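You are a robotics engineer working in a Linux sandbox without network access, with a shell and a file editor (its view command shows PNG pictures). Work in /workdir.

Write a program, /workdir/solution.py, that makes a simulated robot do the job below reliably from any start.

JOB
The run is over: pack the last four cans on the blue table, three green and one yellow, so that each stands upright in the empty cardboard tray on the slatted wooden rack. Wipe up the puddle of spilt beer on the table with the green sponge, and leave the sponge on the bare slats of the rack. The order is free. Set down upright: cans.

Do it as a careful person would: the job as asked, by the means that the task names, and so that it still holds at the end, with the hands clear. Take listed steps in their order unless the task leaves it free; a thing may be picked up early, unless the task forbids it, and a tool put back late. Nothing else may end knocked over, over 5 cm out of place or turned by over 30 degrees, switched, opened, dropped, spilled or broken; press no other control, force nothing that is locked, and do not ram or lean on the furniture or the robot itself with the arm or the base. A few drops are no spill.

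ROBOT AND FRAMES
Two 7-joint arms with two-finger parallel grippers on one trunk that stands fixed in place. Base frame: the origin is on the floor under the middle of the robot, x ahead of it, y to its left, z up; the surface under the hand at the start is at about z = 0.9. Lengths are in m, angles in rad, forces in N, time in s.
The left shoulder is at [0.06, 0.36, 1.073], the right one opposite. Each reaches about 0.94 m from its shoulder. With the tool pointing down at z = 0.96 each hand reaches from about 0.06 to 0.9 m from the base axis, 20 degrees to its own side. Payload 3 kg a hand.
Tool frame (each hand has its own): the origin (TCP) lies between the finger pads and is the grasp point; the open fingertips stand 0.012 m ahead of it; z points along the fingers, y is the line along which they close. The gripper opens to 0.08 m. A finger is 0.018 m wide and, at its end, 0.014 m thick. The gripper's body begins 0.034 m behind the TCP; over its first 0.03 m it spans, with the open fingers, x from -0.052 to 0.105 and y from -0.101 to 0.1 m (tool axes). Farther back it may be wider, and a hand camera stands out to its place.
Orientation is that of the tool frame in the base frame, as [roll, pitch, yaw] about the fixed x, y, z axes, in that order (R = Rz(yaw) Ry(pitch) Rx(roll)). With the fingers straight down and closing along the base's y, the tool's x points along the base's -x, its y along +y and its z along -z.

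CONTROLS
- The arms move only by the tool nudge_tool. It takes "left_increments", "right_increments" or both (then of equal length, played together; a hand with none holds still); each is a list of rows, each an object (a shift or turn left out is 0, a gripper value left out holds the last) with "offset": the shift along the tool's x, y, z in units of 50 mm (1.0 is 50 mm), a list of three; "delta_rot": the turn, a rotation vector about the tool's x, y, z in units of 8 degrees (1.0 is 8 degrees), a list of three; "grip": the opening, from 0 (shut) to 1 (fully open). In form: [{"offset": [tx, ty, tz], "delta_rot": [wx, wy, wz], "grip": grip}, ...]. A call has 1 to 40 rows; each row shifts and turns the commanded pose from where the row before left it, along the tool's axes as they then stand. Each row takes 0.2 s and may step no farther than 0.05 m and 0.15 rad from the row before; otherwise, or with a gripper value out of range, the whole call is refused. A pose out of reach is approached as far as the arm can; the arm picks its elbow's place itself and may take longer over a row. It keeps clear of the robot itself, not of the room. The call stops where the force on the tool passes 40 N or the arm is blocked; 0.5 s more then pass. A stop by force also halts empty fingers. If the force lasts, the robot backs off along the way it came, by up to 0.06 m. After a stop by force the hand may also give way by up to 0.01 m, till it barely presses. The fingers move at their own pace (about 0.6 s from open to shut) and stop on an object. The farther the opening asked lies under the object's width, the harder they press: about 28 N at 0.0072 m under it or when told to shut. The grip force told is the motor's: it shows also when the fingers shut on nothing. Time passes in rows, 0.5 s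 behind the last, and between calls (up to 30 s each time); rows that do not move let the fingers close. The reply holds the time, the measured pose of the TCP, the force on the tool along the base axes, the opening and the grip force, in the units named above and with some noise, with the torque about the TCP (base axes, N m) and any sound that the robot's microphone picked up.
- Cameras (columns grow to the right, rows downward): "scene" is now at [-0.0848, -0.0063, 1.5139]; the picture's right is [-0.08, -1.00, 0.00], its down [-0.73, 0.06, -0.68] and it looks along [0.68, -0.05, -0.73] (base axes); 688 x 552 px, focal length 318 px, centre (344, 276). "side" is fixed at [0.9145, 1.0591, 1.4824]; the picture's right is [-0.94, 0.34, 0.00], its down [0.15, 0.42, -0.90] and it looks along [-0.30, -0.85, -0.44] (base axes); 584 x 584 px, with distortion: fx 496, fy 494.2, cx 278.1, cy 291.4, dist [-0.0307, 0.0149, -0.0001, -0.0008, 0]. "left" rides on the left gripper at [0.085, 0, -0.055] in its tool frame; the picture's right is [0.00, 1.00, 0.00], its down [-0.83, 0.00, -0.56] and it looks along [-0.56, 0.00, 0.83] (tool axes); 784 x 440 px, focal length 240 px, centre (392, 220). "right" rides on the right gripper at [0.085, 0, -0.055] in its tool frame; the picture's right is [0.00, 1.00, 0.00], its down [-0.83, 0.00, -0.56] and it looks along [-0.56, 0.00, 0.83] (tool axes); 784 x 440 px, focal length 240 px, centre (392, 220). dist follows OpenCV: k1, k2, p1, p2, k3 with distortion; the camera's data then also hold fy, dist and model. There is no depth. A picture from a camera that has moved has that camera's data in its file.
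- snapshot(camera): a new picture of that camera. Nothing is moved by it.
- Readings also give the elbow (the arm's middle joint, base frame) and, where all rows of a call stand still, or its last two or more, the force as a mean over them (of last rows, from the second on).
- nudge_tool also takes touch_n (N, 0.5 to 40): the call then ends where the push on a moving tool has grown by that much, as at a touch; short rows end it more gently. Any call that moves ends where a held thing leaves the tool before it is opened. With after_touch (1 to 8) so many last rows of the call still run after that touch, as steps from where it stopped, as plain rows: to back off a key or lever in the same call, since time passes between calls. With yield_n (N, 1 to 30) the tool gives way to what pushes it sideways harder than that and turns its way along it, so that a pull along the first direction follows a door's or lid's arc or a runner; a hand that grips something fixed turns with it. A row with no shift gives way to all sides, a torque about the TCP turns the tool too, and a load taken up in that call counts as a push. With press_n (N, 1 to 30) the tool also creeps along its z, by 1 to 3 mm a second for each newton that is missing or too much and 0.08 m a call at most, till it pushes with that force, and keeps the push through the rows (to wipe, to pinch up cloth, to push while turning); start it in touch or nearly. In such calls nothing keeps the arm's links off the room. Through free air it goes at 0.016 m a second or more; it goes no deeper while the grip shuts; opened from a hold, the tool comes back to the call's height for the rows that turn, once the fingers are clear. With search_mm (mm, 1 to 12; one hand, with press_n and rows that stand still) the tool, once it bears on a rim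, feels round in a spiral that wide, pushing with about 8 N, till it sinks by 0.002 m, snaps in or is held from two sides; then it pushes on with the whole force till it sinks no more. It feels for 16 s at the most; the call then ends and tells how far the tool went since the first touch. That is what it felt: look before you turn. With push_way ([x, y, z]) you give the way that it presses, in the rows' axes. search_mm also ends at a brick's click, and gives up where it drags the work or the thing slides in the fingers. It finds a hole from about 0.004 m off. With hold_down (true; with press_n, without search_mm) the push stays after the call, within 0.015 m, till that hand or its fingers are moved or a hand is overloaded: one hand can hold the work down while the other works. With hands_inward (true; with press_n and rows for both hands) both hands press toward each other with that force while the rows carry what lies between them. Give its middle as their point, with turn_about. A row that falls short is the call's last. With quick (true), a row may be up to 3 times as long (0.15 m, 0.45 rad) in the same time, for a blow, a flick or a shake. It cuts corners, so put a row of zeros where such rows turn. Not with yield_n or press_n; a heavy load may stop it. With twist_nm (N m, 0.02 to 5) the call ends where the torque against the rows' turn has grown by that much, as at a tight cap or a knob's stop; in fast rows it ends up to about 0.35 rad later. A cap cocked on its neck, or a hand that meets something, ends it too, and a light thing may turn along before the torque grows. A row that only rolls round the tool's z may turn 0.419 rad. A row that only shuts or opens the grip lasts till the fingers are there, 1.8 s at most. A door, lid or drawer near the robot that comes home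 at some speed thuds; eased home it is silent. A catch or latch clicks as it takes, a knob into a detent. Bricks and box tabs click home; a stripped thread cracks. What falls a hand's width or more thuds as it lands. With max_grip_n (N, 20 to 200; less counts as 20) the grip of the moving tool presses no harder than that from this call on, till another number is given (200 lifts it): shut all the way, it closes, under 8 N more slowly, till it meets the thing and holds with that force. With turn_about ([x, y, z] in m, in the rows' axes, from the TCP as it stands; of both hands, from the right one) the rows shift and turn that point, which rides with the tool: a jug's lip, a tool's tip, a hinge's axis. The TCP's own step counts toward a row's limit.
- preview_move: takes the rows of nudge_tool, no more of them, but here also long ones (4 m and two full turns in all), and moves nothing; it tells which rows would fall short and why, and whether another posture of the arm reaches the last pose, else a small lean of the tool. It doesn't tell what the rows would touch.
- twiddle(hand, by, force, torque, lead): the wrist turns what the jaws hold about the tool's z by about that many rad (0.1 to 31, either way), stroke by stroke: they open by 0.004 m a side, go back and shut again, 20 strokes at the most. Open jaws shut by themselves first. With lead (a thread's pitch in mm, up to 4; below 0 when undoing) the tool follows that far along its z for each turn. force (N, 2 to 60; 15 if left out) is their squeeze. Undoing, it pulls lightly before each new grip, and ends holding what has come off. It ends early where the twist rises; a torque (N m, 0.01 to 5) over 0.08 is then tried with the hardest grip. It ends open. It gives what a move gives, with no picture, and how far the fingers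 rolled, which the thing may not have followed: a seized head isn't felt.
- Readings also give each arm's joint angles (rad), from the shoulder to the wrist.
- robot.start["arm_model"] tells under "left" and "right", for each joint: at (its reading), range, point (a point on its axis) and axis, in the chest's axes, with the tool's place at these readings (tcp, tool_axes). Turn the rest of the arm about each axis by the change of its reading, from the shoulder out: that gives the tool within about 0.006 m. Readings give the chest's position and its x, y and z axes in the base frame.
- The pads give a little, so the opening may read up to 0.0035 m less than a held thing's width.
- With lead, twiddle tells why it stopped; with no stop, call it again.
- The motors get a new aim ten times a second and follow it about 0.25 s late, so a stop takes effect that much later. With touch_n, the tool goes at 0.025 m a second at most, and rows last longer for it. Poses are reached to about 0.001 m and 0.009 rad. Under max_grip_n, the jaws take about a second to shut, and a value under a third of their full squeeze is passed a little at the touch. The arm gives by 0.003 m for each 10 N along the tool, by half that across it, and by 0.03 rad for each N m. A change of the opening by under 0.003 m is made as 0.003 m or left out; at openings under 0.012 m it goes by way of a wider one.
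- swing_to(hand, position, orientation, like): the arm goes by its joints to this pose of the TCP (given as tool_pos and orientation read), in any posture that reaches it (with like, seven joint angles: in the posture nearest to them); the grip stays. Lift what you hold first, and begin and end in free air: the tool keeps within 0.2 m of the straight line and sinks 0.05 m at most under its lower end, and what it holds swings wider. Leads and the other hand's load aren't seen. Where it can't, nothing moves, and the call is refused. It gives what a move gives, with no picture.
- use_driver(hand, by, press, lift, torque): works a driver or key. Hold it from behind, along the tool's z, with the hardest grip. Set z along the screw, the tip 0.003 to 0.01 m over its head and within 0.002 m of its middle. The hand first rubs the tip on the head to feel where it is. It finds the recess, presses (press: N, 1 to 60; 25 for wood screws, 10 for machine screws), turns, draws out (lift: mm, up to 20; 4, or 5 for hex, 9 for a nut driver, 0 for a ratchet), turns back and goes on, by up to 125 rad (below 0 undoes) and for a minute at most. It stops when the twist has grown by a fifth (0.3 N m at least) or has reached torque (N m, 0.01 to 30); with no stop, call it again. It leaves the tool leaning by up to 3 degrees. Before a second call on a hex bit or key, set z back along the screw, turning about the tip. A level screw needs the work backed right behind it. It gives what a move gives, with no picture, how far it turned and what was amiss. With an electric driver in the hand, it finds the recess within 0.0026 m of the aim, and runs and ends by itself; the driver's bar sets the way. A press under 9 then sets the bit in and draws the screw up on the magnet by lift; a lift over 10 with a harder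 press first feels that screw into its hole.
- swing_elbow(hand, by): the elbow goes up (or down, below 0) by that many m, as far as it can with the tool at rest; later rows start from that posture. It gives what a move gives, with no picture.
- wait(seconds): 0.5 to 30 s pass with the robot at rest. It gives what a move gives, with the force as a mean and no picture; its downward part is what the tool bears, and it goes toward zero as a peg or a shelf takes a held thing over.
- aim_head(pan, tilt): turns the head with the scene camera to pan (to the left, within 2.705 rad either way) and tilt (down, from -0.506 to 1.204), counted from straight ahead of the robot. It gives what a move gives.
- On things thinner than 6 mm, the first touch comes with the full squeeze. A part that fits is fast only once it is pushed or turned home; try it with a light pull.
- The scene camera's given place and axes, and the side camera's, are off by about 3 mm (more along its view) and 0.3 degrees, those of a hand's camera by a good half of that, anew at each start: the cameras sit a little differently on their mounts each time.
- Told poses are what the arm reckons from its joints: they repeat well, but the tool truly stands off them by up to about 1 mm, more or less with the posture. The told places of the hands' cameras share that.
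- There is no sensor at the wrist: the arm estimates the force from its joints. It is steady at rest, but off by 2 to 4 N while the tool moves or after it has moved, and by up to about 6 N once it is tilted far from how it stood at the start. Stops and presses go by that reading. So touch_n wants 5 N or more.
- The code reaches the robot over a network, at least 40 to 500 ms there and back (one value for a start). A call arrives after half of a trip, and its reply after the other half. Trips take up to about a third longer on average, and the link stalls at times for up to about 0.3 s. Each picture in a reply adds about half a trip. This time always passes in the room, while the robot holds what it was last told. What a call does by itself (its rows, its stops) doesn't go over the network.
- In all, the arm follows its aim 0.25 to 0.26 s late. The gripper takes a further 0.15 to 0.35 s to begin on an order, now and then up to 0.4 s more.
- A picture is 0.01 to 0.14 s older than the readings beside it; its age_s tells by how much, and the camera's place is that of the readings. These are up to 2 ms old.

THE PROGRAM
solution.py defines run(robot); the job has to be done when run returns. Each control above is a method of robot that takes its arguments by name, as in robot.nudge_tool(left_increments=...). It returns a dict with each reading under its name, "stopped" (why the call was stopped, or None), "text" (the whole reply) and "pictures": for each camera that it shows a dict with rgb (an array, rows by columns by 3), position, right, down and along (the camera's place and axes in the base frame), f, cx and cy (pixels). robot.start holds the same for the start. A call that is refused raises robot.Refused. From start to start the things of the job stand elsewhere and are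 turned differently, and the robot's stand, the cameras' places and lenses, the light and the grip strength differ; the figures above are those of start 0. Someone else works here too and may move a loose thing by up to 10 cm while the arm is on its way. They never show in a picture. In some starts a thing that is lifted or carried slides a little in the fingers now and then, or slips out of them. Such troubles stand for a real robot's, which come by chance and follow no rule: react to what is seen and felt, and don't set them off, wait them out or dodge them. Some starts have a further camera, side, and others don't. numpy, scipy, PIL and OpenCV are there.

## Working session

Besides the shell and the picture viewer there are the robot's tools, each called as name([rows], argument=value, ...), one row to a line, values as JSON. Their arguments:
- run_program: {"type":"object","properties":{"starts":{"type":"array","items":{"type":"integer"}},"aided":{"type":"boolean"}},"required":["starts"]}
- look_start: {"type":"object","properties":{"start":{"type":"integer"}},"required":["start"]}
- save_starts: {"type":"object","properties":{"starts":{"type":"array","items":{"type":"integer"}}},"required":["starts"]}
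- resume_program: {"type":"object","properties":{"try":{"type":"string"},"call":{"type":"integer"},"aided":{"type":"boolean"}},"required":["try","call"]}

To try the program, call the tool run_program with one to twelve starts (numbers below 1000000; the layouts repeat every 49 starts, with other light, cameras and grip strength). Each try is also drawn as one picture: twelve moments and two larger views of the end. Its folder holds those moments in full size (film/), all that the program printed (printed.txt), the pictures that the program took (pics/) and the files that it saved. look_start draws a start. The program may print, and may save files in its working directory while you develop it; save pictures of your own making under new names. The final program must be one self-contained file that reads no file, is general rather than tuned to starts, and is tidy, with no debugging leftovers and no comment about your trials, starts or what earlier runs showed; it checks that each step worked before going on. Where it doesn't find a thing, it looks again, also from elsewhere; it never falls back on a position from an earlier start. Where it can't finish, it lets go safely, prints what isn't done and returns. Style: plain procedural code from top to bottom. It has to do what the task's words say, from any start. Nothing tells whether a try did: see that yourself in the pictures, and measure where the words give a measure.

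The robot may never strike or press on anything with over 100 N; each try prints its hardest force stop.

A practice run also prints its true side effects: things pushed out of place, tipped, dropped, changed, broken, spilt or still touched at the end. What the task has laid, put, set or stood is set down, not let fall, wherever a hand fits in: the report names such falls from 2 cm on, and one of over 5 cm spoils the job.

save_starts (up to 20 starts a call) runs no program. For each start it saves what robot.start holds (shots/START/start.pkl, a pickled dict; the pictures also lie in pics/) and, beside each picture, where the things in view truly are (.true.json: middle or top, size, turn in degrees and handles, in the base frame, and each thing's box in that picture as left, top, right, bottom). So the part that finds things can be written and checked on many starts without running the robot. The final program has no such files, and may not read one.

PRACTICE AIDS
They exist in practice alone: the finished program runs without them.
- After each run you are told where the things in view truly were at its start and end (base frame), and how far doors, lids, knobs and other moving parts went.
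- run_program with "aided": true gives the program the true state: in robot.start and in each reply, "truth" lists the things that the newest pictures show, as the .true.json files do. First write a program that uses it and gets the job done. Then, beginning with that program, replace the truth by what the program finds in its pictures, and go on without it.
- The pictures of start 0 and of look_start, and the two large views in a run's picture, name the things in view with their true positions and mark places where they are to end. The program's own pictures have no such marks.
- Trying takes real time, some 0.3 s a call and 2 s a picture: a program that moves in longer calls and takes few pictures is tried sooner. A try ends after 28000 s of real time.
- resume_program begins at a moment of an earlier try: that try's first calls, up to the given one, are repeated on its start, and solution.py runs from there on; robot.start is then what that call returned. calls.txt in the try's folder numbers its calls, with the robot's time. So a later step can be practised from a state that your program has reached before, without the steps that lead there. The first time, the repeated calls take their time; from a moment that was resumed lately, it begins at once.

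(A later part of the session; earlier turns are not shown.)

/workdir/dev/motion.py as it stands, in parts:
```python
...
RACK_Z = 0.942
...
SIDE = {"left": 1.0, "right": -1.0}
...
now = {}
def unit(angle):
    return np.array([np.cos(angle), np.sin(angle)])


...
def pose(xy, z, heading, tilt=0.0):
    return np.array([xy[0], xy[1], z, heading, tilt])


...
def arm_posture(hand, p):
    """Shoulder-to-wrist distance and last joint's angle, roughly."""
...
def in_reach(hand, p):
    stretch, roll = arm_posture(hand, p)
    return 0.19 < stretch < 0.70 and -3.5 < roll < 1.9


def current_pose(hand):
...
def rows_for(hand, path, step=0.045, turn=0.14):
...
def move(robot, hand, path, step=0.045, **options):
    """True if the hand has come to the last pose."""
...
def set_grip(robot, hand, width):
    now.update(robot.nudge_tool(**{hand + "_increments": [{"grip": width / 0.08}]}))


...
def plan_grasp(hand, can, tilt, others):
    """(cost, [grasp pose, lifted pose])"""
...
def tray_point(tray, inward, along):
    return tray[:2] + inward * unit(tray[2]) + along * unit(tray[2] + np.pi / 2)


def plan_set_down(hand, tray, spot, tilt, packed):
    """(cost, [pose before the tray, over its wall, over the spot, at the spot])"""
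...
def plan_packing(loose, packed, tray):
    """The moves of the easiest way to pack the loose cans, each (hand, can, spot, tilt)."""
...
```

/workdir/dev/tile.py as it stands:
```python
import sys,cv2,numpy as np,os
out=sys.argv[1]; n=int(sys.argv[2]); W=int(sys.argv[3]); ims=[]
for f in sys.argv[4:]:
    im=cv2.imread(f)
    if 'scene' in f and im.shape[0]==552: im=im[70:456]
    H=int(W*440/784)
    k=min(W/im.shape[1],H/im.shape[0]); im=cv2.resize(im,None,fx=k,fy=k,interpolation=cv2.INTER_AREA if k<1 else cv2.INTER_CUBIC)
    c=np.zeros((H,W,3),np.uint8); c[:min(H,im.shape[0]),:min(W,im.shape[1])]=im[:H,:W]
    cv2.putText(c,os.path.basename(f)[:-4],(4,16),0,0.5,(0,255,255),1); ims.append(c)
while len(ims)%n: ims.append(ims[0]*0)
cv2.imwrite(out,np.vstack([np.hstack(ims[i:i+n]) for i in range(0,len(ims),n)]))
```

```bash
cd /workdir/dev; cat > aided_main.py <<'E'

# ---- truth stubs
SEEN = {}
def look(robot, cam):
    r = robot.snapshot(camera=cam)
    log('snap', cam, 'TRUTH', [(t['name'], t.get('centre'), t.get('tilt'), t.get('corners')) for t in r['truth'] if t['name'].endswith(' can') or t['name'] in ('sponge',) or (t['name']=='empty tray' and 'centre' in t)])
    return r['truth']

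def log(*a):
    print(f"[{now['time']:.1f}]", *a)

def rep(hand, tag):
    log(tag, hand, now[hand+'_tool_pos'], 'F', now[hand+'_wrist_force'], 'T', now[hand+'_torque'], 'w', now[hand+'_gripper_width'], now[hand+'_grip_force'], 'q', now[hand+'_joint angles'], 'est', np.round(arm_posture(hand, current_pose(hand)), 3), now['stopped'], now.get('sound', ''))

def cans_of(truth):
    out = []
    for t in truth:
        if t['name'].endswith(' can') and not any(np.linalg.norm(np.array(t['centre'][:2]) - o[:2]) < 0.01 for o in out):
            out.append(np.array([*t['centre'][:2], t['foot_top_z'][1]]))
    return out

def park(robot, hand):
    p = current_pose(hand)
    path = [pose(p, max(p[2], 1.17), p[3], p[4])]
    path.append(pose((0.38, 0.52 * SIDE[hand]), 1.30, np.pi - SIDE[hand] * np.pi / 2))
    ok = move(robot, hand, path); rep(hand, f'park {ok}')

def survey(robot):
    truth = look(robot, 'scene') + look(robot, 'left') + look(robot, 'right')
    for t in truth:
        SEEN[t['name']] = t
    t = SEEN['empty tray']; c = t.get('centre', t.get('top'))
    return cans_of(truth), np.array([c[0], c[1], np.radians(t['yaw'] + 90)])

def pack_can(robot, hand, can, spot, tilt, loose, packed, tray):
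    others = [c for c in loose if c is not can] + packed
    _, (grasp, lifted) = plan_grasp(hand, can, tilt, others)
    _, carry = plan_set_down(hand, tray, spot, tilt, packed)
    log('plan', hand, can, spot, tilt, np.degrees([grasp[3], carry[0][3]]))
    up = np.array([0, 0, 1.0, 0, 0])
    log('preview', robot.preview_move(**{hand + '_increments': rows_for(hand, [grasp + 0.13 * up, grasp, lifted] + carry, 0.3, 0.6)})['text'])
    ok = move(robot, hand, [grasp + 0.13 * up, grasp + 0.06 * up]); rep(hand, f'hover {ok}')
    seen = cans_of(look(robot, hand))
    c = min(seen, key=lambda c: np.linalg.norm(c[:2] - can[:2]))
    if np.linalg.norm(c[:2] - can[:2]) > 0.01:
        log('MOVED', can, c); return
    ok = move(robot, hand, [grasp], step=0.005, touch_n=8); rep(hand, f'down {ok}')
    look(robot, hand)
    if not ok: return
    set_grip(robot, hand, 0.0); rep(hand, 'shut')
    if now[hand + '_gripper_width'] < 0.058:
        set_grip(robot, hand, 0.08); return
    ok = move(robot, hand, [lifted], step=0.03); rep(hand, f'lift {ok}')
    if ok:
        look(robot, hand)
        ok = move(robot, hand, carry[:3], step=0.035); rep(hand, f'carry {ok}')
    look(robot, hand)
    if now[hand + '_gripper_width'] < 0.045:
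        log('LOST'); look(robot, 'scene'); set_grip(robot, hand, 0.08); return
    move(robot, hand, [carry[3] + 0.028 * up], step=0.03)
    ok = move(robot, hand, [carry[3] - 0.008 * up], step=0.003, touch_n=6); rep(hand, f'set {ok} dz {current_pose(hand)[2]-carry[3][2]:.4f}')
    set_grip(robot, hand, 0.08)
    move(robot, hand, [carry[2]], step=0.03); look(robot, hand)
    move(robot, hand, [carry[0]])

def wipe(robot, tray):
    up = np.array([0, 0, 1.0, 0, 0])
    hand = 'left'
    for k in range(3):
        t = SEEN['sponge']; C = np.array(t['corners'])[:, :2]
        e = max([C[1] - C[0], C[2] - C[1]], key=np.linalg.norm); yaw = np.arctan2(e[1], e[0])
        xy = np.array(t['centre'][:2])
        grasp = min((pose(xy, 0.921, yaw + k * np.pi) for k in range(-2, 4)), key=lambda p: abs(arm_posture(hand, p)[1] + 1.4))
        ok = move(robot, hand, [grasp + 0.24 * up, grasp + 0.07 * up]); rep(hand, f'sponge hover {ok}')
        s = [t for t in look(robot, hand) if t['name'] == 'sponge']
        if s and np.linalg.norm(np.array(s[0]['centre'][:2]) - xy) < 0.005: break
        log('MOVED sponge')
        if s: SEEN['sponge'] = s[0]
    ok = move(robot, hand, [grasp], step=0.005, touch_n=8); rep(hand, f'down {ok}')
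    look(robot, hand)
    set_grip(robot, hand, 0.024); rep(hand, 'shut')
    ok = move(robot, hand, [grasp + 0.1 * up]); rep(hand, f'lift {ok}')
    r = SEEN['slatted rack']; rack = np.array([*r['top'][:2], np.radians(r['yaw'] + 90)])
    h = rack[2]
    P = lambda v, u, z: pose(tray_point(rack, v - 0.455, u - 0.11), z, h)
    ok = move(robot, hand, [P(0.015, 0.06, 1.02), P(0.015, 0.06, 0.935)]); rep(hand, f'over {ok}')
    look(robot, hand)
    ok = move(robot, hand, [P(0.015, 0.06, 0.910)], step=0.002, touch_n=5); rep(hand, f'touch {ok}')
    z = current_pose(hand)[2] - 0.001
    ok = move(robot, hand, [P(0.015, 0.06, z), P(0.015, -0.04, z), P(-0.015, -0.04, z), P(-0.015, 0.05, z)], step=0.012, press_n=5); rep(hand, f'wipe {ok}')
    look(robot, hand)
    ok = move(robot, hand, [P(-0.015, 0.05, 1.02), P(0.1, 0.25, 1.05)]); rep(hand, f'off {ok}')
    look(robot, 'scene')
    for v in (-0.09, -0.11, -0.125, -0.145):
        p = pose(tray_point(rack, v, 0.13), RACK_Z + 0.021, h)
        if in_reach(hand, p + 0.04 * up): break
    ok = move(robot, hand, [p + 0.08 * up - 0.04 * np.array([*unit(h), 0, 0, 0]), p + 0.025 * up]); rep(hand, f'rack {ok} {v}')
    look(robot, hand)
    ok = move(robot, hand, [p - 0.012 * up], step=0.002, touch_n=5); rep(hand, f'touch {ok}')
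    set_grip(robot, hand, 0.08)
    move(robot, hand, [p + 0.04 * up, p + 0.16 * up - 0.1 * np.array([*unit(h), 0, 0, 0])])
    park(robot, hand)

def run(robot):
    now.update(robot.start)
    for t in robot.start['truth']: SEEN[t['name']] = t
    for hand in SIDE: park(robot, hand)
    for attempt in range(8):
        cans, tray = survey(robot)
        loose = [c for c in cans if abs(c[2] - 1.057) < 0.004]; packed = [c for c in cans if c[2] > 1.09]
        if not loose: break
        moves = plan_packing(loose, packed, tray)
        if not moves: log('no plan'); break
        pack_can(robot, *moves[0], loose, packed, tray)
        park(robot, moves[0][0])
    wipe(robot, tray)
    survey(robot)
E
cat motion.py aided_main.py > ../solution.py
```

```text
(no output)
```

run_program(starts=[0,32,36], aided=true)

```text
start 0: the program ran to its end; ended at 182 s after 107 calls; force stops 0; side effects: none; picture: runs/007_start0/film.png
truly, at the start (base frame, m): dark ale can middle [0.38, -0.16, 0.978], turned -65.0 degrees; empty tray top [0.812, -0.121, 0.945], turned -89.0 degrees; dark ale can middle [0.386, -0.279, 0.978], turned 5.0 degrees; dark ale can middle [0.398, -0.35, 0.978], turned 38.0 degrees; pilsner can middle [0.531, 0.236, 0.978], turned -155.0 degrees; sponge middle [0.461, 0.354, 0.916]; slatted rack top [0.88, 0.095, 0.942], turned -90.0 degrees; can tab middle [0.536, 0.226, 1.054], turned to -0.0 degrees (shut 0.0, open 85.0); can tab middle [0.378, -0.271, 1.054], turned to -0.0 degrees (shut 0.0, open 85.0); can tab middle [0.39, -0.356, 1.054], turned to -0.0 degrees (shut 0.0, open 85.0); can tab middle [0.374, -0.151, 1.054], turned to -0.0 degrees (shut 0.0, open 85.0); scale power key middle [0.576, -0.246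, 0.924], slid to -0.0 (shut 0.0, open 0.002); scale zero key middle [0.63, -0.198, 0.924], slid to -0.0 (shut 0.0, open 0.002); digital scale middle [0.566, -0.18, 0.917], turned 41.0 degrees; empty tray middle [0.812, -0.121, 0.979], turned -89.0 degrees
truly, at the end (base frame, m): dark ale can middle [0.733, -0.079, 1.023], turned -1.0 degrees; empty tray top [0.812, -0.121, 0.945], turned -89.0 degrees; dark ale can middle [0.735, -0.165, 1.023], turned 5.0 degrees; dark ale can middle [0.736, -0.266, 1.023], turned 45.0 degrees; pilsner can middle [0.731, 0.02, 1.023], turned -178.0 degrees; sponge middle [0.788, 0.223, 0.958]; slatted rack top [0.88, 0.095, 0.942], turned -90.0 degrees; near outfeed clamp knob middle [0.302, -0.79, 1.007], turned to 0.0 degrees (shut 0.0, open 180.0); far outfeed clamp knob middle [0.498, -0.79, 1.007], turned to 0.0 degrees (shut 0.0, open 180.0)
truly, parts that move: can tab turns from 0 (shut) to 85 (open) degrees: -0 at the start, -0 to -0 on the way, -0 at the end; can tab turns from 0 (shut) to 85 (open) degrees: -0 at the start, -0 to -0 on the way, -0 at the end; can tab turns from 0 (shut) to 85 (open) degrees: -0 at the start, -0 to -0 on the way, -0 at the end; can tab turns from 0 (shut) to 85 (open) degrees: -0 at the start, -0 to -0 on the way, -0 at the end; scale power key slides from 0 (shut) to 2 (open) mm: -0 at the start, -0 to -0 on the way, -0 at the end; scale zero key slides from 0 (shut) to 2 (open) mm: -0 at the start, -0 to -0 on the way, -0 at the end; near outfeed clamp knob turns from 0 (shut) to 180 (open) degrees: 0 at the start, 0 to 0 on the way, 0 at the end; far outfeed clamp knob turns from 0 (shut) to 180 (open) degrees: 0 at the start, 0 to 0 on the way, 0 at the end
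0, None), ('dark ale can', [0.735, -0.165, 1.023], 0, None), ('dark ale can', [0.736, -0.266, 1.023], 0, None), ('pilsner can', [0.731, 0.02, 1.023], 0, None), ('sponge', [0.525, 0.236, 1.041], None, [[0.564, 0.203, 1.028], [0.565, 0.266, 1.028], [0.485, 0.268, 1.028], [0.483, 0.206, 1.053]])]
[168.8] rack True -0.09 left [0.7901, 0.2243, 0.9875] F [-1.1, 1.9, -1.1] T [0.03, -0.06, -0.03] w 0.0273 13.6 q [0.407, 0.73, -0.328, 1.241, 0.229, 1.21, -3.068] est [ 0.666 -2.961] None 
[168.8] snap left TRUTH [('dark ale can', [0.733, -0.079, 1.023], 0, None), ('dark ale can', [0.735, -0.165, 1.023], 0, None), ('dark ale can', [0.736, -0.266, 1.023], 0, None), ('pilsner can', [0.731, 0.02, 1.023], 0, None), ('sponge', [0.789, 0.223, 0.981], None, [[0.829, 0.191, 0.969], [0.83, 0.254, 0.969], [0.749, 0.255, 0.994], [0.747, 0.193, 0.994]]), ('empty tray', [0.812, -0.121, 0.979], 0, None)]
[173.5] touch False left [0.7909, 0.2243, 0.9624] F [-0.7, 0.7, 3.0] T [0.04, 0.16, 0.15] w 0.0273 13.8 q [0.396, 0.752, -0.311, 1.267, 0.237, 1.159, -3.067] est [ 0.663 -2.951] stopped in row 17 (left hand): the force on the tool changed by as much as was asked; the commanded pose now lies on the row's line, as far along as the tool got 
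[180.7] park True left [0.3809, 0.5192, 1.301] F [-0.5, 0.5, 0.9] T [0.03, 0.01, 0.1] w 0.0798 0.0 q [0.161, -0.644, -0.394, 2.023, -0.236, 1.723, -1.765] est [ 0.512 -2.03 ] None 
[180.7] snap scene TRUTH [('dark ale can', [0.733, -0.079, 1.023], 0, None), ('dark ale can', [0.735, -0.165, 1.023], 0, None), ('dark ale can', [0.736, -0.266, 1.023], 0, None), ('pilsner can', [0.731, 0.02, 1.023], 0, None), ('sponge', [0.788, 0.223, 0.958], None, [[0.833, 0.193, 0.971], [0.833, 0.253, 0.971], [0.744, 0.253, 0.971], [0.744, 0.193, 0.971]])]
[180.7] snap left TRUTH [('dark ale can', [0.733, -0.079, 1.023], 0, None), ('dark ale can', [0.735, -0.165, 1.023], 0, None), ('dark ale can', [0.736, -0.266, 1.023], 0, None), ('pilsner can', [0.731, 0.02, 1.023], 0, None), ('sponge', [0.788, 0.223, 0.958], None, [[0.833, 0.193, 0.971], [0.833, 0.253, 0.971], [0.744, 0.253, 0.971], [0.744, 0.193, 0.971]])]
[180.7] snap right TRUTH [('dark ale can', [0.733, -0.079, 1.023], 0, None), ('dark ale can', [0.735, -0.165, 1.023], 0, None), ('dark ale can', [0.736, -0.266, 1.023], 0, None), ('pilsner can', [0.731, 0.02, 1.023], 0, None), ('sponge', [0.788, 0.223, 0.958], None, [[0.833, 0.193, 0.971], [0.833, 0.253, 0.971], [0.744, 0.253, 0.971], [0.744, 0.193, 0.971]])]

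start 32: the program ran to its end; ended at 172 s after 107 calls; force stops 0; side effects: none; picture: runs/007_start32/film.png
truly, at the start (base frame, m): dark ale can middle [0.497, -0.013, 0.978], turned -89.0 degrees; empty tray top [0.912, 0.029, 0.945], turned -89.0 degrees; dark ale can middle [0.486, -0.129, 0.978], turned 5.0 degrees; dark ale can middle [0.498, -0.2, 0.978], turned 38.0 degrees; pilsner can middle [0.685, 0.288, 0.978], turned 109.0 degrees; sponge middle [0.533, 0.289, 0.916]; slatted rack top [0.98, 0.245, 0.942], turned -90.0 degrees; can tab middle [0.49, -0.206, 1.054], turned to -0.0 degrees (shut 0.0, open 85.0); can tab middle [0.478, -0.121, 1.054], turned to -0.0 degrees (shut 0.0, open 85.0); can tab middle [0.675, 0.284, 1.054], turned to -0.0 degrees (shut 0.0, open 85.0); can tab middle [0.495, -0.003, 1.054], turned to -0.0 degrees (shut 0.0, open 85.0); scale power key middle [0.676, -0.096, 0.924], slid to -0.0 (shut 0.0, open 0.002); scale zero key middle [0.73, -0.048, 0.924], slid to -0.0 (shut 0.0, open 0.002); digital scale middle [0.666, -0.03, 0.917], turned 41.0 degrees; empty tray middle [0.912, 0.029, 0.979], turned -89.0 degrees
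truly, at the end (base frame, m): dark ale can middle [0.834, 0.069, 1.023], turned -89.0 degrees; empty tray top [0.912, 0.029, 0.945], turned -89.0 degrees; dark ale can middle [0.836, -0.015, 1.023], turned 109.0 degrees; dark ale can middle [0.838, -0.114, 1.023], turned 101.0 degrees; pilsner can middle [0.831, 0.171, 1.023], turned 29.0 degrees; sponge middle [0.834, 0.375, 0.958]; slatted rack top [0.98, 0.245, 0.942], turned -90.0 degrees; near outfeed clamp knob middle [0.402, -0.64, 1.007], turned to 0.0 degrees (shut 0.0, open 180.0); far outfeed clamp knob middle [0.598, -0.64, 1.007], turned to 0.0 degrees (shut 0.0, open 180.0)
truly, parts that move: can tab turns from 0 (shut) to 85 (open) degrees: -0 at the start, -0 to -0 on the way, -0 at the end; can tab turns from 0 (shut) to 85 (open) degrees: -0 at the start, -0 to -0 on the way, -0 at the end; can tab turns from 0 (shut) to 85 (open) degrees: -0 at the start, -0 to -0 on the way, -0 at the end; can tab turns from 0 (shut) to 85 (open) degrees: -0 at the start, -0 to -0 on the way, -0 at the end; scale power key slides from 0 (shut) to 2 (open) mm: -0 at the start, -0 to -0 on the way, -0 at the end; scale zero key slides from 0 (shut) to 2 (open) mm: -0 at the start, -0 to -0 on the way, -0 at the end; near outfeed clamp knob turns from 0 (shut) to 180 (open) degrees: 0 at the start, 0 to 0 on the way, 0 at the end; far outfeed clamp knob turns from 0 (shut) to 180 (open) degrees: 0 at the start, 0 to 0 on the way, 0 at the end
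], 0, None), ('dark ale can', [0.836, -0.015, 1.023], 0, None), ('dark ale can', [0.838, -0.114, 1.023], 0, None), ('pilsner can', [0.831, 0.171, 1.023], 0, None), ('sponge', [0.624, 0.385, 1.042], None, [[0.664, 0.354, 1.029], [0.665, 0.417, 1.029], [0.584, 0.417, 1.029], [0.583, 0.355, 1.054]])]
[159.3] rack True -0.145 left [0.8342, 0.375, 0.9878] F [0.6, -1.0, -1.4] T [0.11, 0.22, 0.2] w 0.0272 13.2 q [0.037, 0.874, -0.105, 0.955, 0.087, 1.319, -3.192] est [ 0.698 -3.16 ] None 
[159.3] snap left TRUTH [('dark ale can', [0.834, 0.069, 1.023], 0, None), ('dark ale can', [0.836, -0.015, 1.023], 0, None), ('dark ale can', [0.838, -0.114, 1.023], 0, None), ('pilsner can', [0.831, 0.171, 1.023], 0, None), ('sponge', [0.834, 0.375, 0.981], None, [[0.873, 0.344, 0.968], [0.875, 0.406, 0.994], [0.794, 0.407, 0.968], [0.793, 0.344, 0.969]]), ('empty tray', [0.912, 0.029, 0.979], 0, None)]
[163.7] touch False left [0.8349, 0.3748, 0.9622] F [1.3, -0.3, 1.8] T [0.09, 0.26, 0.33] w 0.0274 14.2 q [0.037, 0.881, -0.098, 1.011, 0.082, 1.25, -3.192] est [ 0.693 -3.159] stopped in row 17 (left hand): the force on the tool changed by as much as was asked; the commanded pose now lies on the row's line, as far along as the tool got 
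[170.7] park True left [0.3819, 0.5217, 1.3007] F [1.1, -1.3, -0.9] T [0.26, 0.11, 0.24] w 0.0794 0.0 q [-0.154, -0.583, -0.204, 2.025, -0.113, 1.693, -1.908] est [ 0.513 -2.034] None 
[170.7] snap scene TRUTH [('dark ale can', [0.834, 0.069, 1.023], 0, None), ('dark ale can', [0.836, -0.015, 1.023], 0, None), ('dark ale can', [0.838, -0.114, 1.023], 0, None), ('pilsner can', [0.831, 0.171, 1.023], 0, None), ('sponge', [0.834, 0.375, 0.958], None, [[0.879, 0.345, 0.971], [0.879, 0.405, 0.971], [0.79, 0.405, 0.971], [0.79, 0.345, 0.971]])]
[170.7] snap left TRUTH [('dark ale can', [0.834, 0.069, 1.023], 0, None), ('dark ale can', [0.836, -0.015, 1.023], 0, None), ('dark ale can', [0.838, -0.114, 1.023], 0, None), ('pilsner can', [0.831, 0.171, 1.023], 0, None), ('sponge', [0.834, 0.375, 0.958], None, [[0.879, 0.345, 0.971], [0.879, 0.405, 0.971], [0.79, 0.405, 0.971], [0.79, 0.345, 0.971]])]
[170.7] snap right TRUTH [('dark ale can', [0.834, 0.069, 1.023], 0, None), ('dark ale can', [0.836, -0.015, 1.023], 0, None), ('dark ale can', [0.838, -0.114, 1.023], 0, None), ('pilsner can', [0.831, 0.171, 1.023], 0, None), ('sponge', [0.834, 0.375, 0.958], None, [[0.879, 0.345, 0.971], [0.879, 0.405, 0.971], [0.79, 0.405, 0.971], [0.79, 0.345, 0.971]])]

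start 36: the program ran to its end; ended at 160 s after 107 calls; force stops 0; side effects: none; picture: runs/007_start36/film.png
truly, at the start (base frame, m): dark ale can middle [0.428, 0.197, 0.978], turned -38.0 degrees; empty tray top [0.695, 0.524, 0.945], turned -44.0 degrees; dark ale can middle [0.506, 0.111, 0.978], turned 50.0 degrees; dark ale can middle [0.564, 0.07, 0.978], turned 83.0 degrees; pilsner can middle [0.353, 0.479, 0.978], turned -32.0 degrees; sponge middle [0.196, 0.619, 0.916]; slatted rack top [0.59, 0.725, 0.942], turned -45.0 degrees; can tab middle [0.563, 0.059, 1.054], turned to -0.0 degrees (shut 0.0, open 85.0); can tab middle [0.495, 0.111, 1.054], turned to -0.0 degrees (shut 0.0, open 85.0); can tab middle [0.359, 0.488, 1.054], turned to -0.0 degrees (shut 0.0, open 85.0); can tab middle [0.418, 0.202, 1.054], turned to -0.0 degrees (shut 0.0, open 85.0); scale power key middle [0.616, 0.269, 0.924], slid to -0.0 (shut 0.0, open 0.002); digital scale middle [0.563, 0.309, 0.917], turned 86.0 degrees; scale zero key middle [0.621, 0.341, 0.924], slid to -0.0 (shut 0.0, open 0.002)
truly, at the end (base frame, m): dark ale can middle [0.609, 0.497, 1.023], turned -7.0 degrees; empty tray top [0.695, 0.524, 0.945], turned -44.0 degrees; dark ale can middle [0.743, 0.369, 1.023], turned 114.0 degrees; dark ale can middle [0.672, 0.437, 1.023], turned 146.0 degrees; pilsner can middle [0.537, 0.566, 1.023], turned -31.0 degrees; sponge middle [0.434, 0.754, 0.958]; slatted rack top [0.59, 0.725, 0.942], turned -45.0 degrees; can tab middle [0.542, 0.575, 1.099], turned to -0.0 degrees (shut 0.0, open 85.0); can tab middle [0.598, 0.496, 1.099], turned to -0.0 degrees (shut 0.0, open 85.0); can tab middle [0.681, 0.431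, 1.099], turned to -0.0 degrees (shut 0.0, open 85.0); can tab middle [0.738, 0.359, 1.099], turned to -0.0 degrees (shut 0.0, open 85.0)
truly, parts that move: can tab turns from 0 (shut) to 85 (open) degrees: -0 at the start, -0 to -0 on the way, -0 at the end; can tab turns from 0 (shut) to 85 (open) degrees: -0 at the start, -0 to -0 on the way, -0 at the end; can tab turns from 0 (shut) to 85 (open) degrees: -0 at the start, -0 to -0 on the way, -0 at the end; can tab turns from 0 (shut) to 85 (open) degrees: -0 at the start, -0 to -0 on the way, -0 at the end; scale power key slides from 0 (shut) to 2 (open) mm: -0 at the start, -0 to -0 on the way, -0 at the end; scale zero key slides from 0 (shut) to 2 (open) mm: -0 at the start, -0 to -0 on the way, -0 at the end; can tab turns from 0 (shut) to 85 (open) degrees: -0 at the start, -0 to -0 on the way, -0 at the end; can tab turns from 0 (shut) to 85 (open) degrees: -0 at the start, -0 to -0 on the way, -0 at the end
 1.023], 0, None), ('dark ale can', [0.743, 0.369, 1.023], 0, None), ('dark ale can', [0.672, 0.437, 1.023], 0, None), ('pilsner can', [0.537, 0.566, 1.023], 0, None), ('sponge', [0.239, 0.574, 1.044], None, [[0.29, 0.581, 1.057], [0.246, 0.625, 1.031], [0.188, 0.568, 1.031], [0.231, 0.523, 1.057]])]
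[149.0] rack True -0.09 left [0.4343, 0.7535, 0.9877] F [2.6, -1.2, -2.0] T [0.25, 0.28, 0.0] w 0.0284 12.1 q [-1.206, 0.094, 0.401, 2.189, -0.051, 0.866, -3.129] est [ 0.471 -3.165] None 
[149.0] snap left TRUTH [('dark ale can', [0.609, 0.497, 1.023], 0, None), ('dark ale can', [0.743, 0.369, 1.023], 0, None), ('dark ale can', [0.672, 0.437, 1.023], 0, None), ('pilsner can', [0.537, 0.566, 1.023], 0, None), ('sponge', [0.435, 0.754, 0.982], None, [[0.486, 0.76, 0.969], [0.442, 0.805, 0.969], [0.384, 0.748, 0.969], [0.428, 0.703, 0.969]]), ('empty tray', [0.695, 0.524, 0.979], 0, None)]
[153.4] touch False left [0.4339, 0.7541, 0.9608] F [0.1, -0.2, -0.5] T [0.1, 0.06, -0.05] w 0.0286 13.1 q [-1.197, 0.138, 0.391, 2.211, -0.077, 0.803, -3.112] est [ 0.465 -3.168] stopped in row 17 (left hand): the force on the tool changed by as much as was asked; the commanded pose now lies on the row's line, as far along as the tool got 
[158.8] park True left [0.3809, 0.5198, 1.3005] F [-0.6, 1.2, -3.3] T [0.1, -0.12, -0.1] w 0.08 0.1 q [-1.244, -0.695, 0.482, 2.023, 0.307, 1.744, -2.375] est [ 0.512 -2.029] None 
[158.8] snap scene TRUTH [('dark ale can', [0.609, 0.497, 1.023], 0, None), ('dark ale can', [0.743, 0.369, 1.023], 0, None), ('dark ale can', [0.672, 0.437, 1.023], 0, None), ('pilsner can', [0.537, 0.566, 1.023], 0, None), ('sponge', [0.434, 0.754, 0.958], None, [[0.487, 0.765, 0.971], [0.445, 0.807, 0.971], [0.381, 0.744, 0.971], [0.424, 0.701, 0.971]])]
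[158.8] snap left TRUTH [('dark ale can', [0.609, 0.497, 1.023], 0, None), ('dark ale can', [0.743, 0.369, 1.023], 0, None), ('dark ale can', [0.672, 0.437, 1.023], 0, None), ('pilsner can', [0.537, 0.566, 1.023], 0, None), ('sponge', [0.434, 0.754, 0.958], None, [[0.487, 0.765, 0.971], [0.445, 0.807, 0.971], [0.381, 0.744, 0.971], [0.424, 0.701, 0.971]])]
[158.8] snap right TRUTH [('dark ale can', [0.609, 0.497, 1.023], 0, None), ('dark ale can', [0.743, 0.369, 1.023], 0, None), ('dark ale can', [0.672, 0.437, 1.023], 0, None), ('pilsner can', [0.537, 0.566, 1.023], 0, None), ('sponge', [0.434, 0.754, 0.958], None, [[0.487, 0.765, 0.971], [0.445, 0.807, 0.971], [0.381, 0.744, 0.971], [0.424, 0.701, 0.971]])]
```

```bash
cd /workdir/runs; grep -v TRUTH 007_start32/printed.txt | sed 's/stopped in row/STOP/; s/(left hand): the force.*//; s/(right hand): the force.*//; s/ T \[[^]]*\]//' | grep -v -E 'park|hover|lift|shut' | cut -c1-200; grep -h -E 'False|preview' 007_start0/printed.txt 007_start36/printed.txt | grep -v -E 'set False|touch False' | cut -c1-200; cd 007_start32; python3 /workdir/dev/tile.py /workdir/dev/a.png 3 520 $(ls pics/*.png | grep -v 000_ | grep -v side | sed -n '1,11p;33,45p')
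```

```text
[7.4] plan left [ 0.497 -0.013  1.057] (-0.078, 0.043) 0.66 [-16. -16.]
[7.4] preview every row is in reach
[18.5] down True left [0.4968, -0.0127, 1.0382] F [0.5, -1.6, -1.6] w 0.08 0.0 q [0.599, -0.038, 0.077, 2.379, -0.925, 0.298, -1.918] est [ 0.397 -2.599] None 
[26.0] carry True left [0.8338, 0.0709, 1.1754] F [-0.1, -1.0, -7.3] w 0.0658 22.8 q [0.456, 0.559, -0.127, 1.262, 0.023, 0.66, -3.065] est [ 0.664 -3.051] None 
[31.1] set False dz 0.0001 left [0.8331, 0.0698, 1.0833] F [-0.3, -1.5, -4.7] w 0.0658 23.3 q [0.449, 0.607, -0.11, 1.417, -0.003, 0.457, -3.032] est [ 0.641 -3.04 ] STOP 13 
[39.5] plan right [ 0.486 -0.129  1.057] (-0.078, -0.043) 0.66 [296. 400.]
[39.5] preview every row is in reach
[48.0] down True right [0.4863, -0.1292, 1.0382] F [1.8, -1.0, 0.2] w 0.08 0.2 q [0.382, -0.052, 0.325, 2.255, -0.667, 1.21, -0.99] est [ 0.443 -1.276] None 
[56.7] carry True right [0.8352, -0.0157, 1.1745] F [0.9, 0.1, -4.8] w 0.0658 23.0 q [0.237, 0.695, 0.253, 1.045, 0.042, 0.784, -3.478] est [ 0.69  -3.467] None 
[61.6] set False dz -0.0000 right [0.8355, -0.0148, 1.0832] F [-0.2, -1.2, -4.7] w 0.0658 23.1 q [0.232, 0.721, 0.244, 1.232, 0.068, 0.574, -3.52] est [ 0.668 -3.469] STOP 12 
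[70.8] plan right [ 0.498 -0.2    1.057] (-0.078, -0.143) 0.66 [328. 392.]
[70.8] preview every row is in reach
[78.6] down True right [0.4984, -0.2003, 1.0385] F [0.0, -1.5, -1.1] w 0.0797 0.0 q [-0.094, -0.365, 0.541, 2.62, -0.703, 0.574, -1.585] est [ 0.335 -1.986] None 
[86.3] carry True right [0.8368, -0.117, 1.1737] F [0.4, -0.9, -4.1] w 0.0658 22.9 q [0.188, 0.522, 0.127, 1.316, 0.169, 0.675, -3.513] est [ 0.656 -3.437] None 
[91.3] set False dz 0.0002 right [0.836, -0.1158, 1.0834] F [1.7, -0.3, -2.0] w 0.0658 23.1 q [0.115, 0.578, 0.223, 1.47, 0.133, 0.466, -3.536] est [ 0.631 -3.442] STOP 13 
[100.7] plan left [0.685 0.288 1.057] (-0.078, 0.143) 0.44 [ 48. -32.]
[100.7] preview every row is in reach
[108.6] down True left [0.6855, 0.2885, 1.0351] F [-0.2, -2.0, -0.1] w 0.0798 0.1 q [0.361, 0.185, -0.188, 2.005, -0.49, 0.775, -1.801] est [ 0.514 -2.069] None 
[117.0] carry True left [0.8306, 0.1695, 1.1707] F [0.9, -1.6, -6.3] w 0.0654 22.4 q [0.258, 0.564, -0.065, 1.15, 0.208, 1.019, -3.56] est [ 0.678 -3.496] None 
[122.0] set False dz 0.0009 left [0.8318, 0.1707, 1.0804] F [2.0, -2.4, -5.1] w 0.0654 23.3 q [0.237, 0.581, -0.026, 1.349, 0.223, 0.803, -3.606] est [ 0.65  -3.503] STOP 13 
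[138.3] down True left [0.5326, 0.2902, 0.9209] F [1.4, -0.2, 0.4] w 0.08 0.0 q [0.211, 0.035, -0.063, 2.466, -0.005, 0.641, -2.206] est [ 0.393 -2.209] None 
[144.6] over True left [0.5403, 0.1942, 0.9348] F [0.2, -1.4, -1.8] w 0.0272 13.4 q [0.326, 0.084, 0.005, 2.353, 0.002, 0.703, -2.81] est [ 0.426 -2.807] None 
[147.8] touch False left [0.5407, 0.1951, 0.9206] F [1.0, -0.5, 0.8] w 0.0274 14.3 q [0.323, 0.112, 0.007, 2.361, 0.002, 0.668, -2.81] est [ 0.424 -2.808] STOP 10 
[152.7] wipe True left [0.5097, 0.1843, 0.9189] F [0.5, -2.7, 3.3] w 0.0274 14.2 q [0.328, 0.052, 0.044, 2.45, 0.0, 0.637, -2.777] est [ 0.398 -2.776] None 
[156.3] off True left [0.6249, 0.3851, 1.0479] F [1.0, -2.2, -1.2] w 0.0272 13.5 q [0.124, 0.075, -0.169, 2.039, 0.007, 1.028, -3.189] est [ 0.51  -3.184] None 
[159.3] rack True -0.145 left [0.8342, 0.375, 0.9878] F [0.6, -1.0, -1.4] w 0.0272 13.2 q [0.037, 0.874, -0.105, 0.955, 0.087, 1.319, -3.192] est [ 0.698 -3.16 ] None 
[163.7] touch False left [0.8349, 0.3748, 0.9622] F [1.3, -0.3, 1.8] w 0.0274 14.2 q [0.037, 0.881, -0.098, 1.011, 0.082, 1.25, -3.192] est [ 0.693 -3.159] STOP 17 
[6.7] preview every row is in reach
[40.6] preview every row is in reach
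[72.7] preview every row is in reach
[106.5] preview every row is in reach
[7.5] preview every row is in reach
[40.4] preview every row is in reach
[69.1] preview every row is in reach
[96.8] preview every row is in reach
[143.8] wipe False left [0.3106, 0.3407, 0.9178] F [1.0, -2.0, 4.9] T [0.2, -0.05, -0.15] w 0.0286 13.1 q [-0.852, -1.484, 1.283, 3.046, 1.278, 1.511, -3.117] est [ 0.171 -2.28 ] None 
```

View /workdir/dev/a.png

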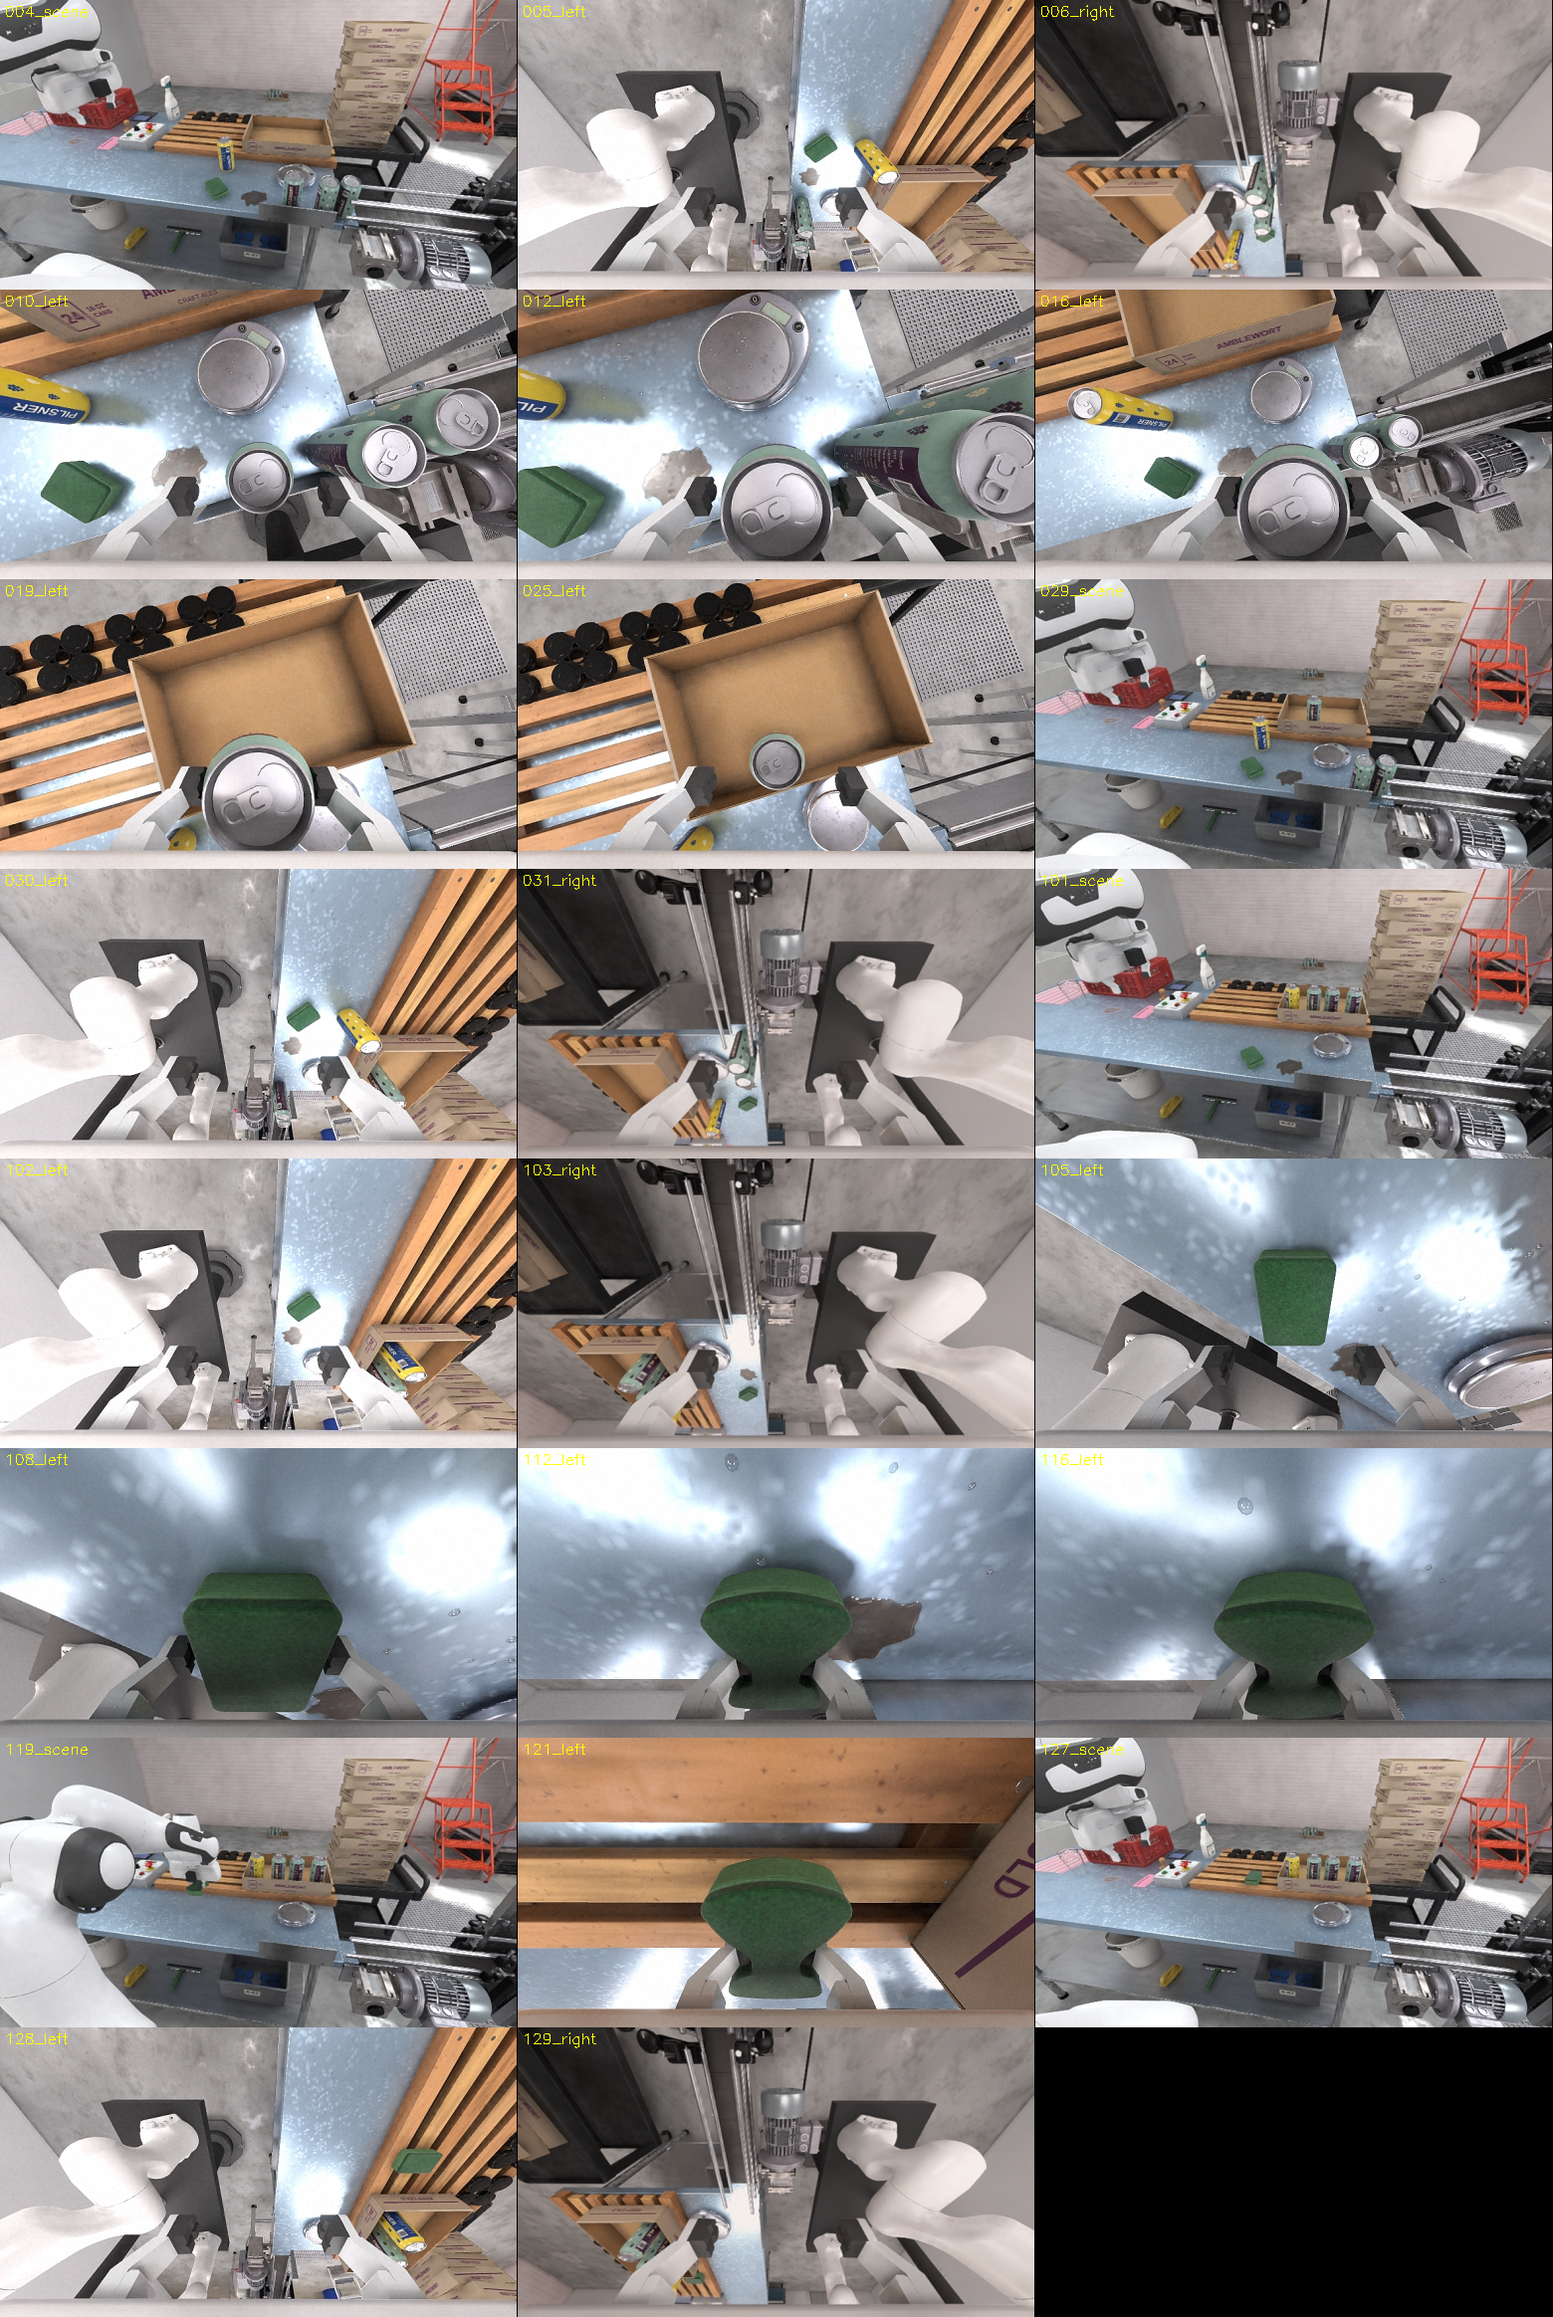

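```bash
cd /workdir/dev; df -h /workdir | tail -1; python3 - <<'E'
s=open('aided_main.py').read()
s=s.replace("""def log(*a):
    print(f"[{now['time']:.1f}]", *a)""","""def log(*a):
    with open('log.txt', 'a') as f: print(f"[{now['time']:.1f}]", *a, file=f)""")
s=s.replace("""    return r['truth']
""","""    import json
    with open('truth.jsonl', 'a') as f: f.write(json.dumps({'cam': cam, 'time': now['time'], 'truth': r['truth'], 'now': {k: now[k] for k in now if k.endswith(('tool_pos', 'orientation', 'width'))}}) + '\\n')
    return r['truth']
""",1)
open('aided_main.py','w').write(s)
E
cat motion.py aided_main.py > ../solution.py
```

```text
/dev/vda        252G  1.9G   80G   3% /
```

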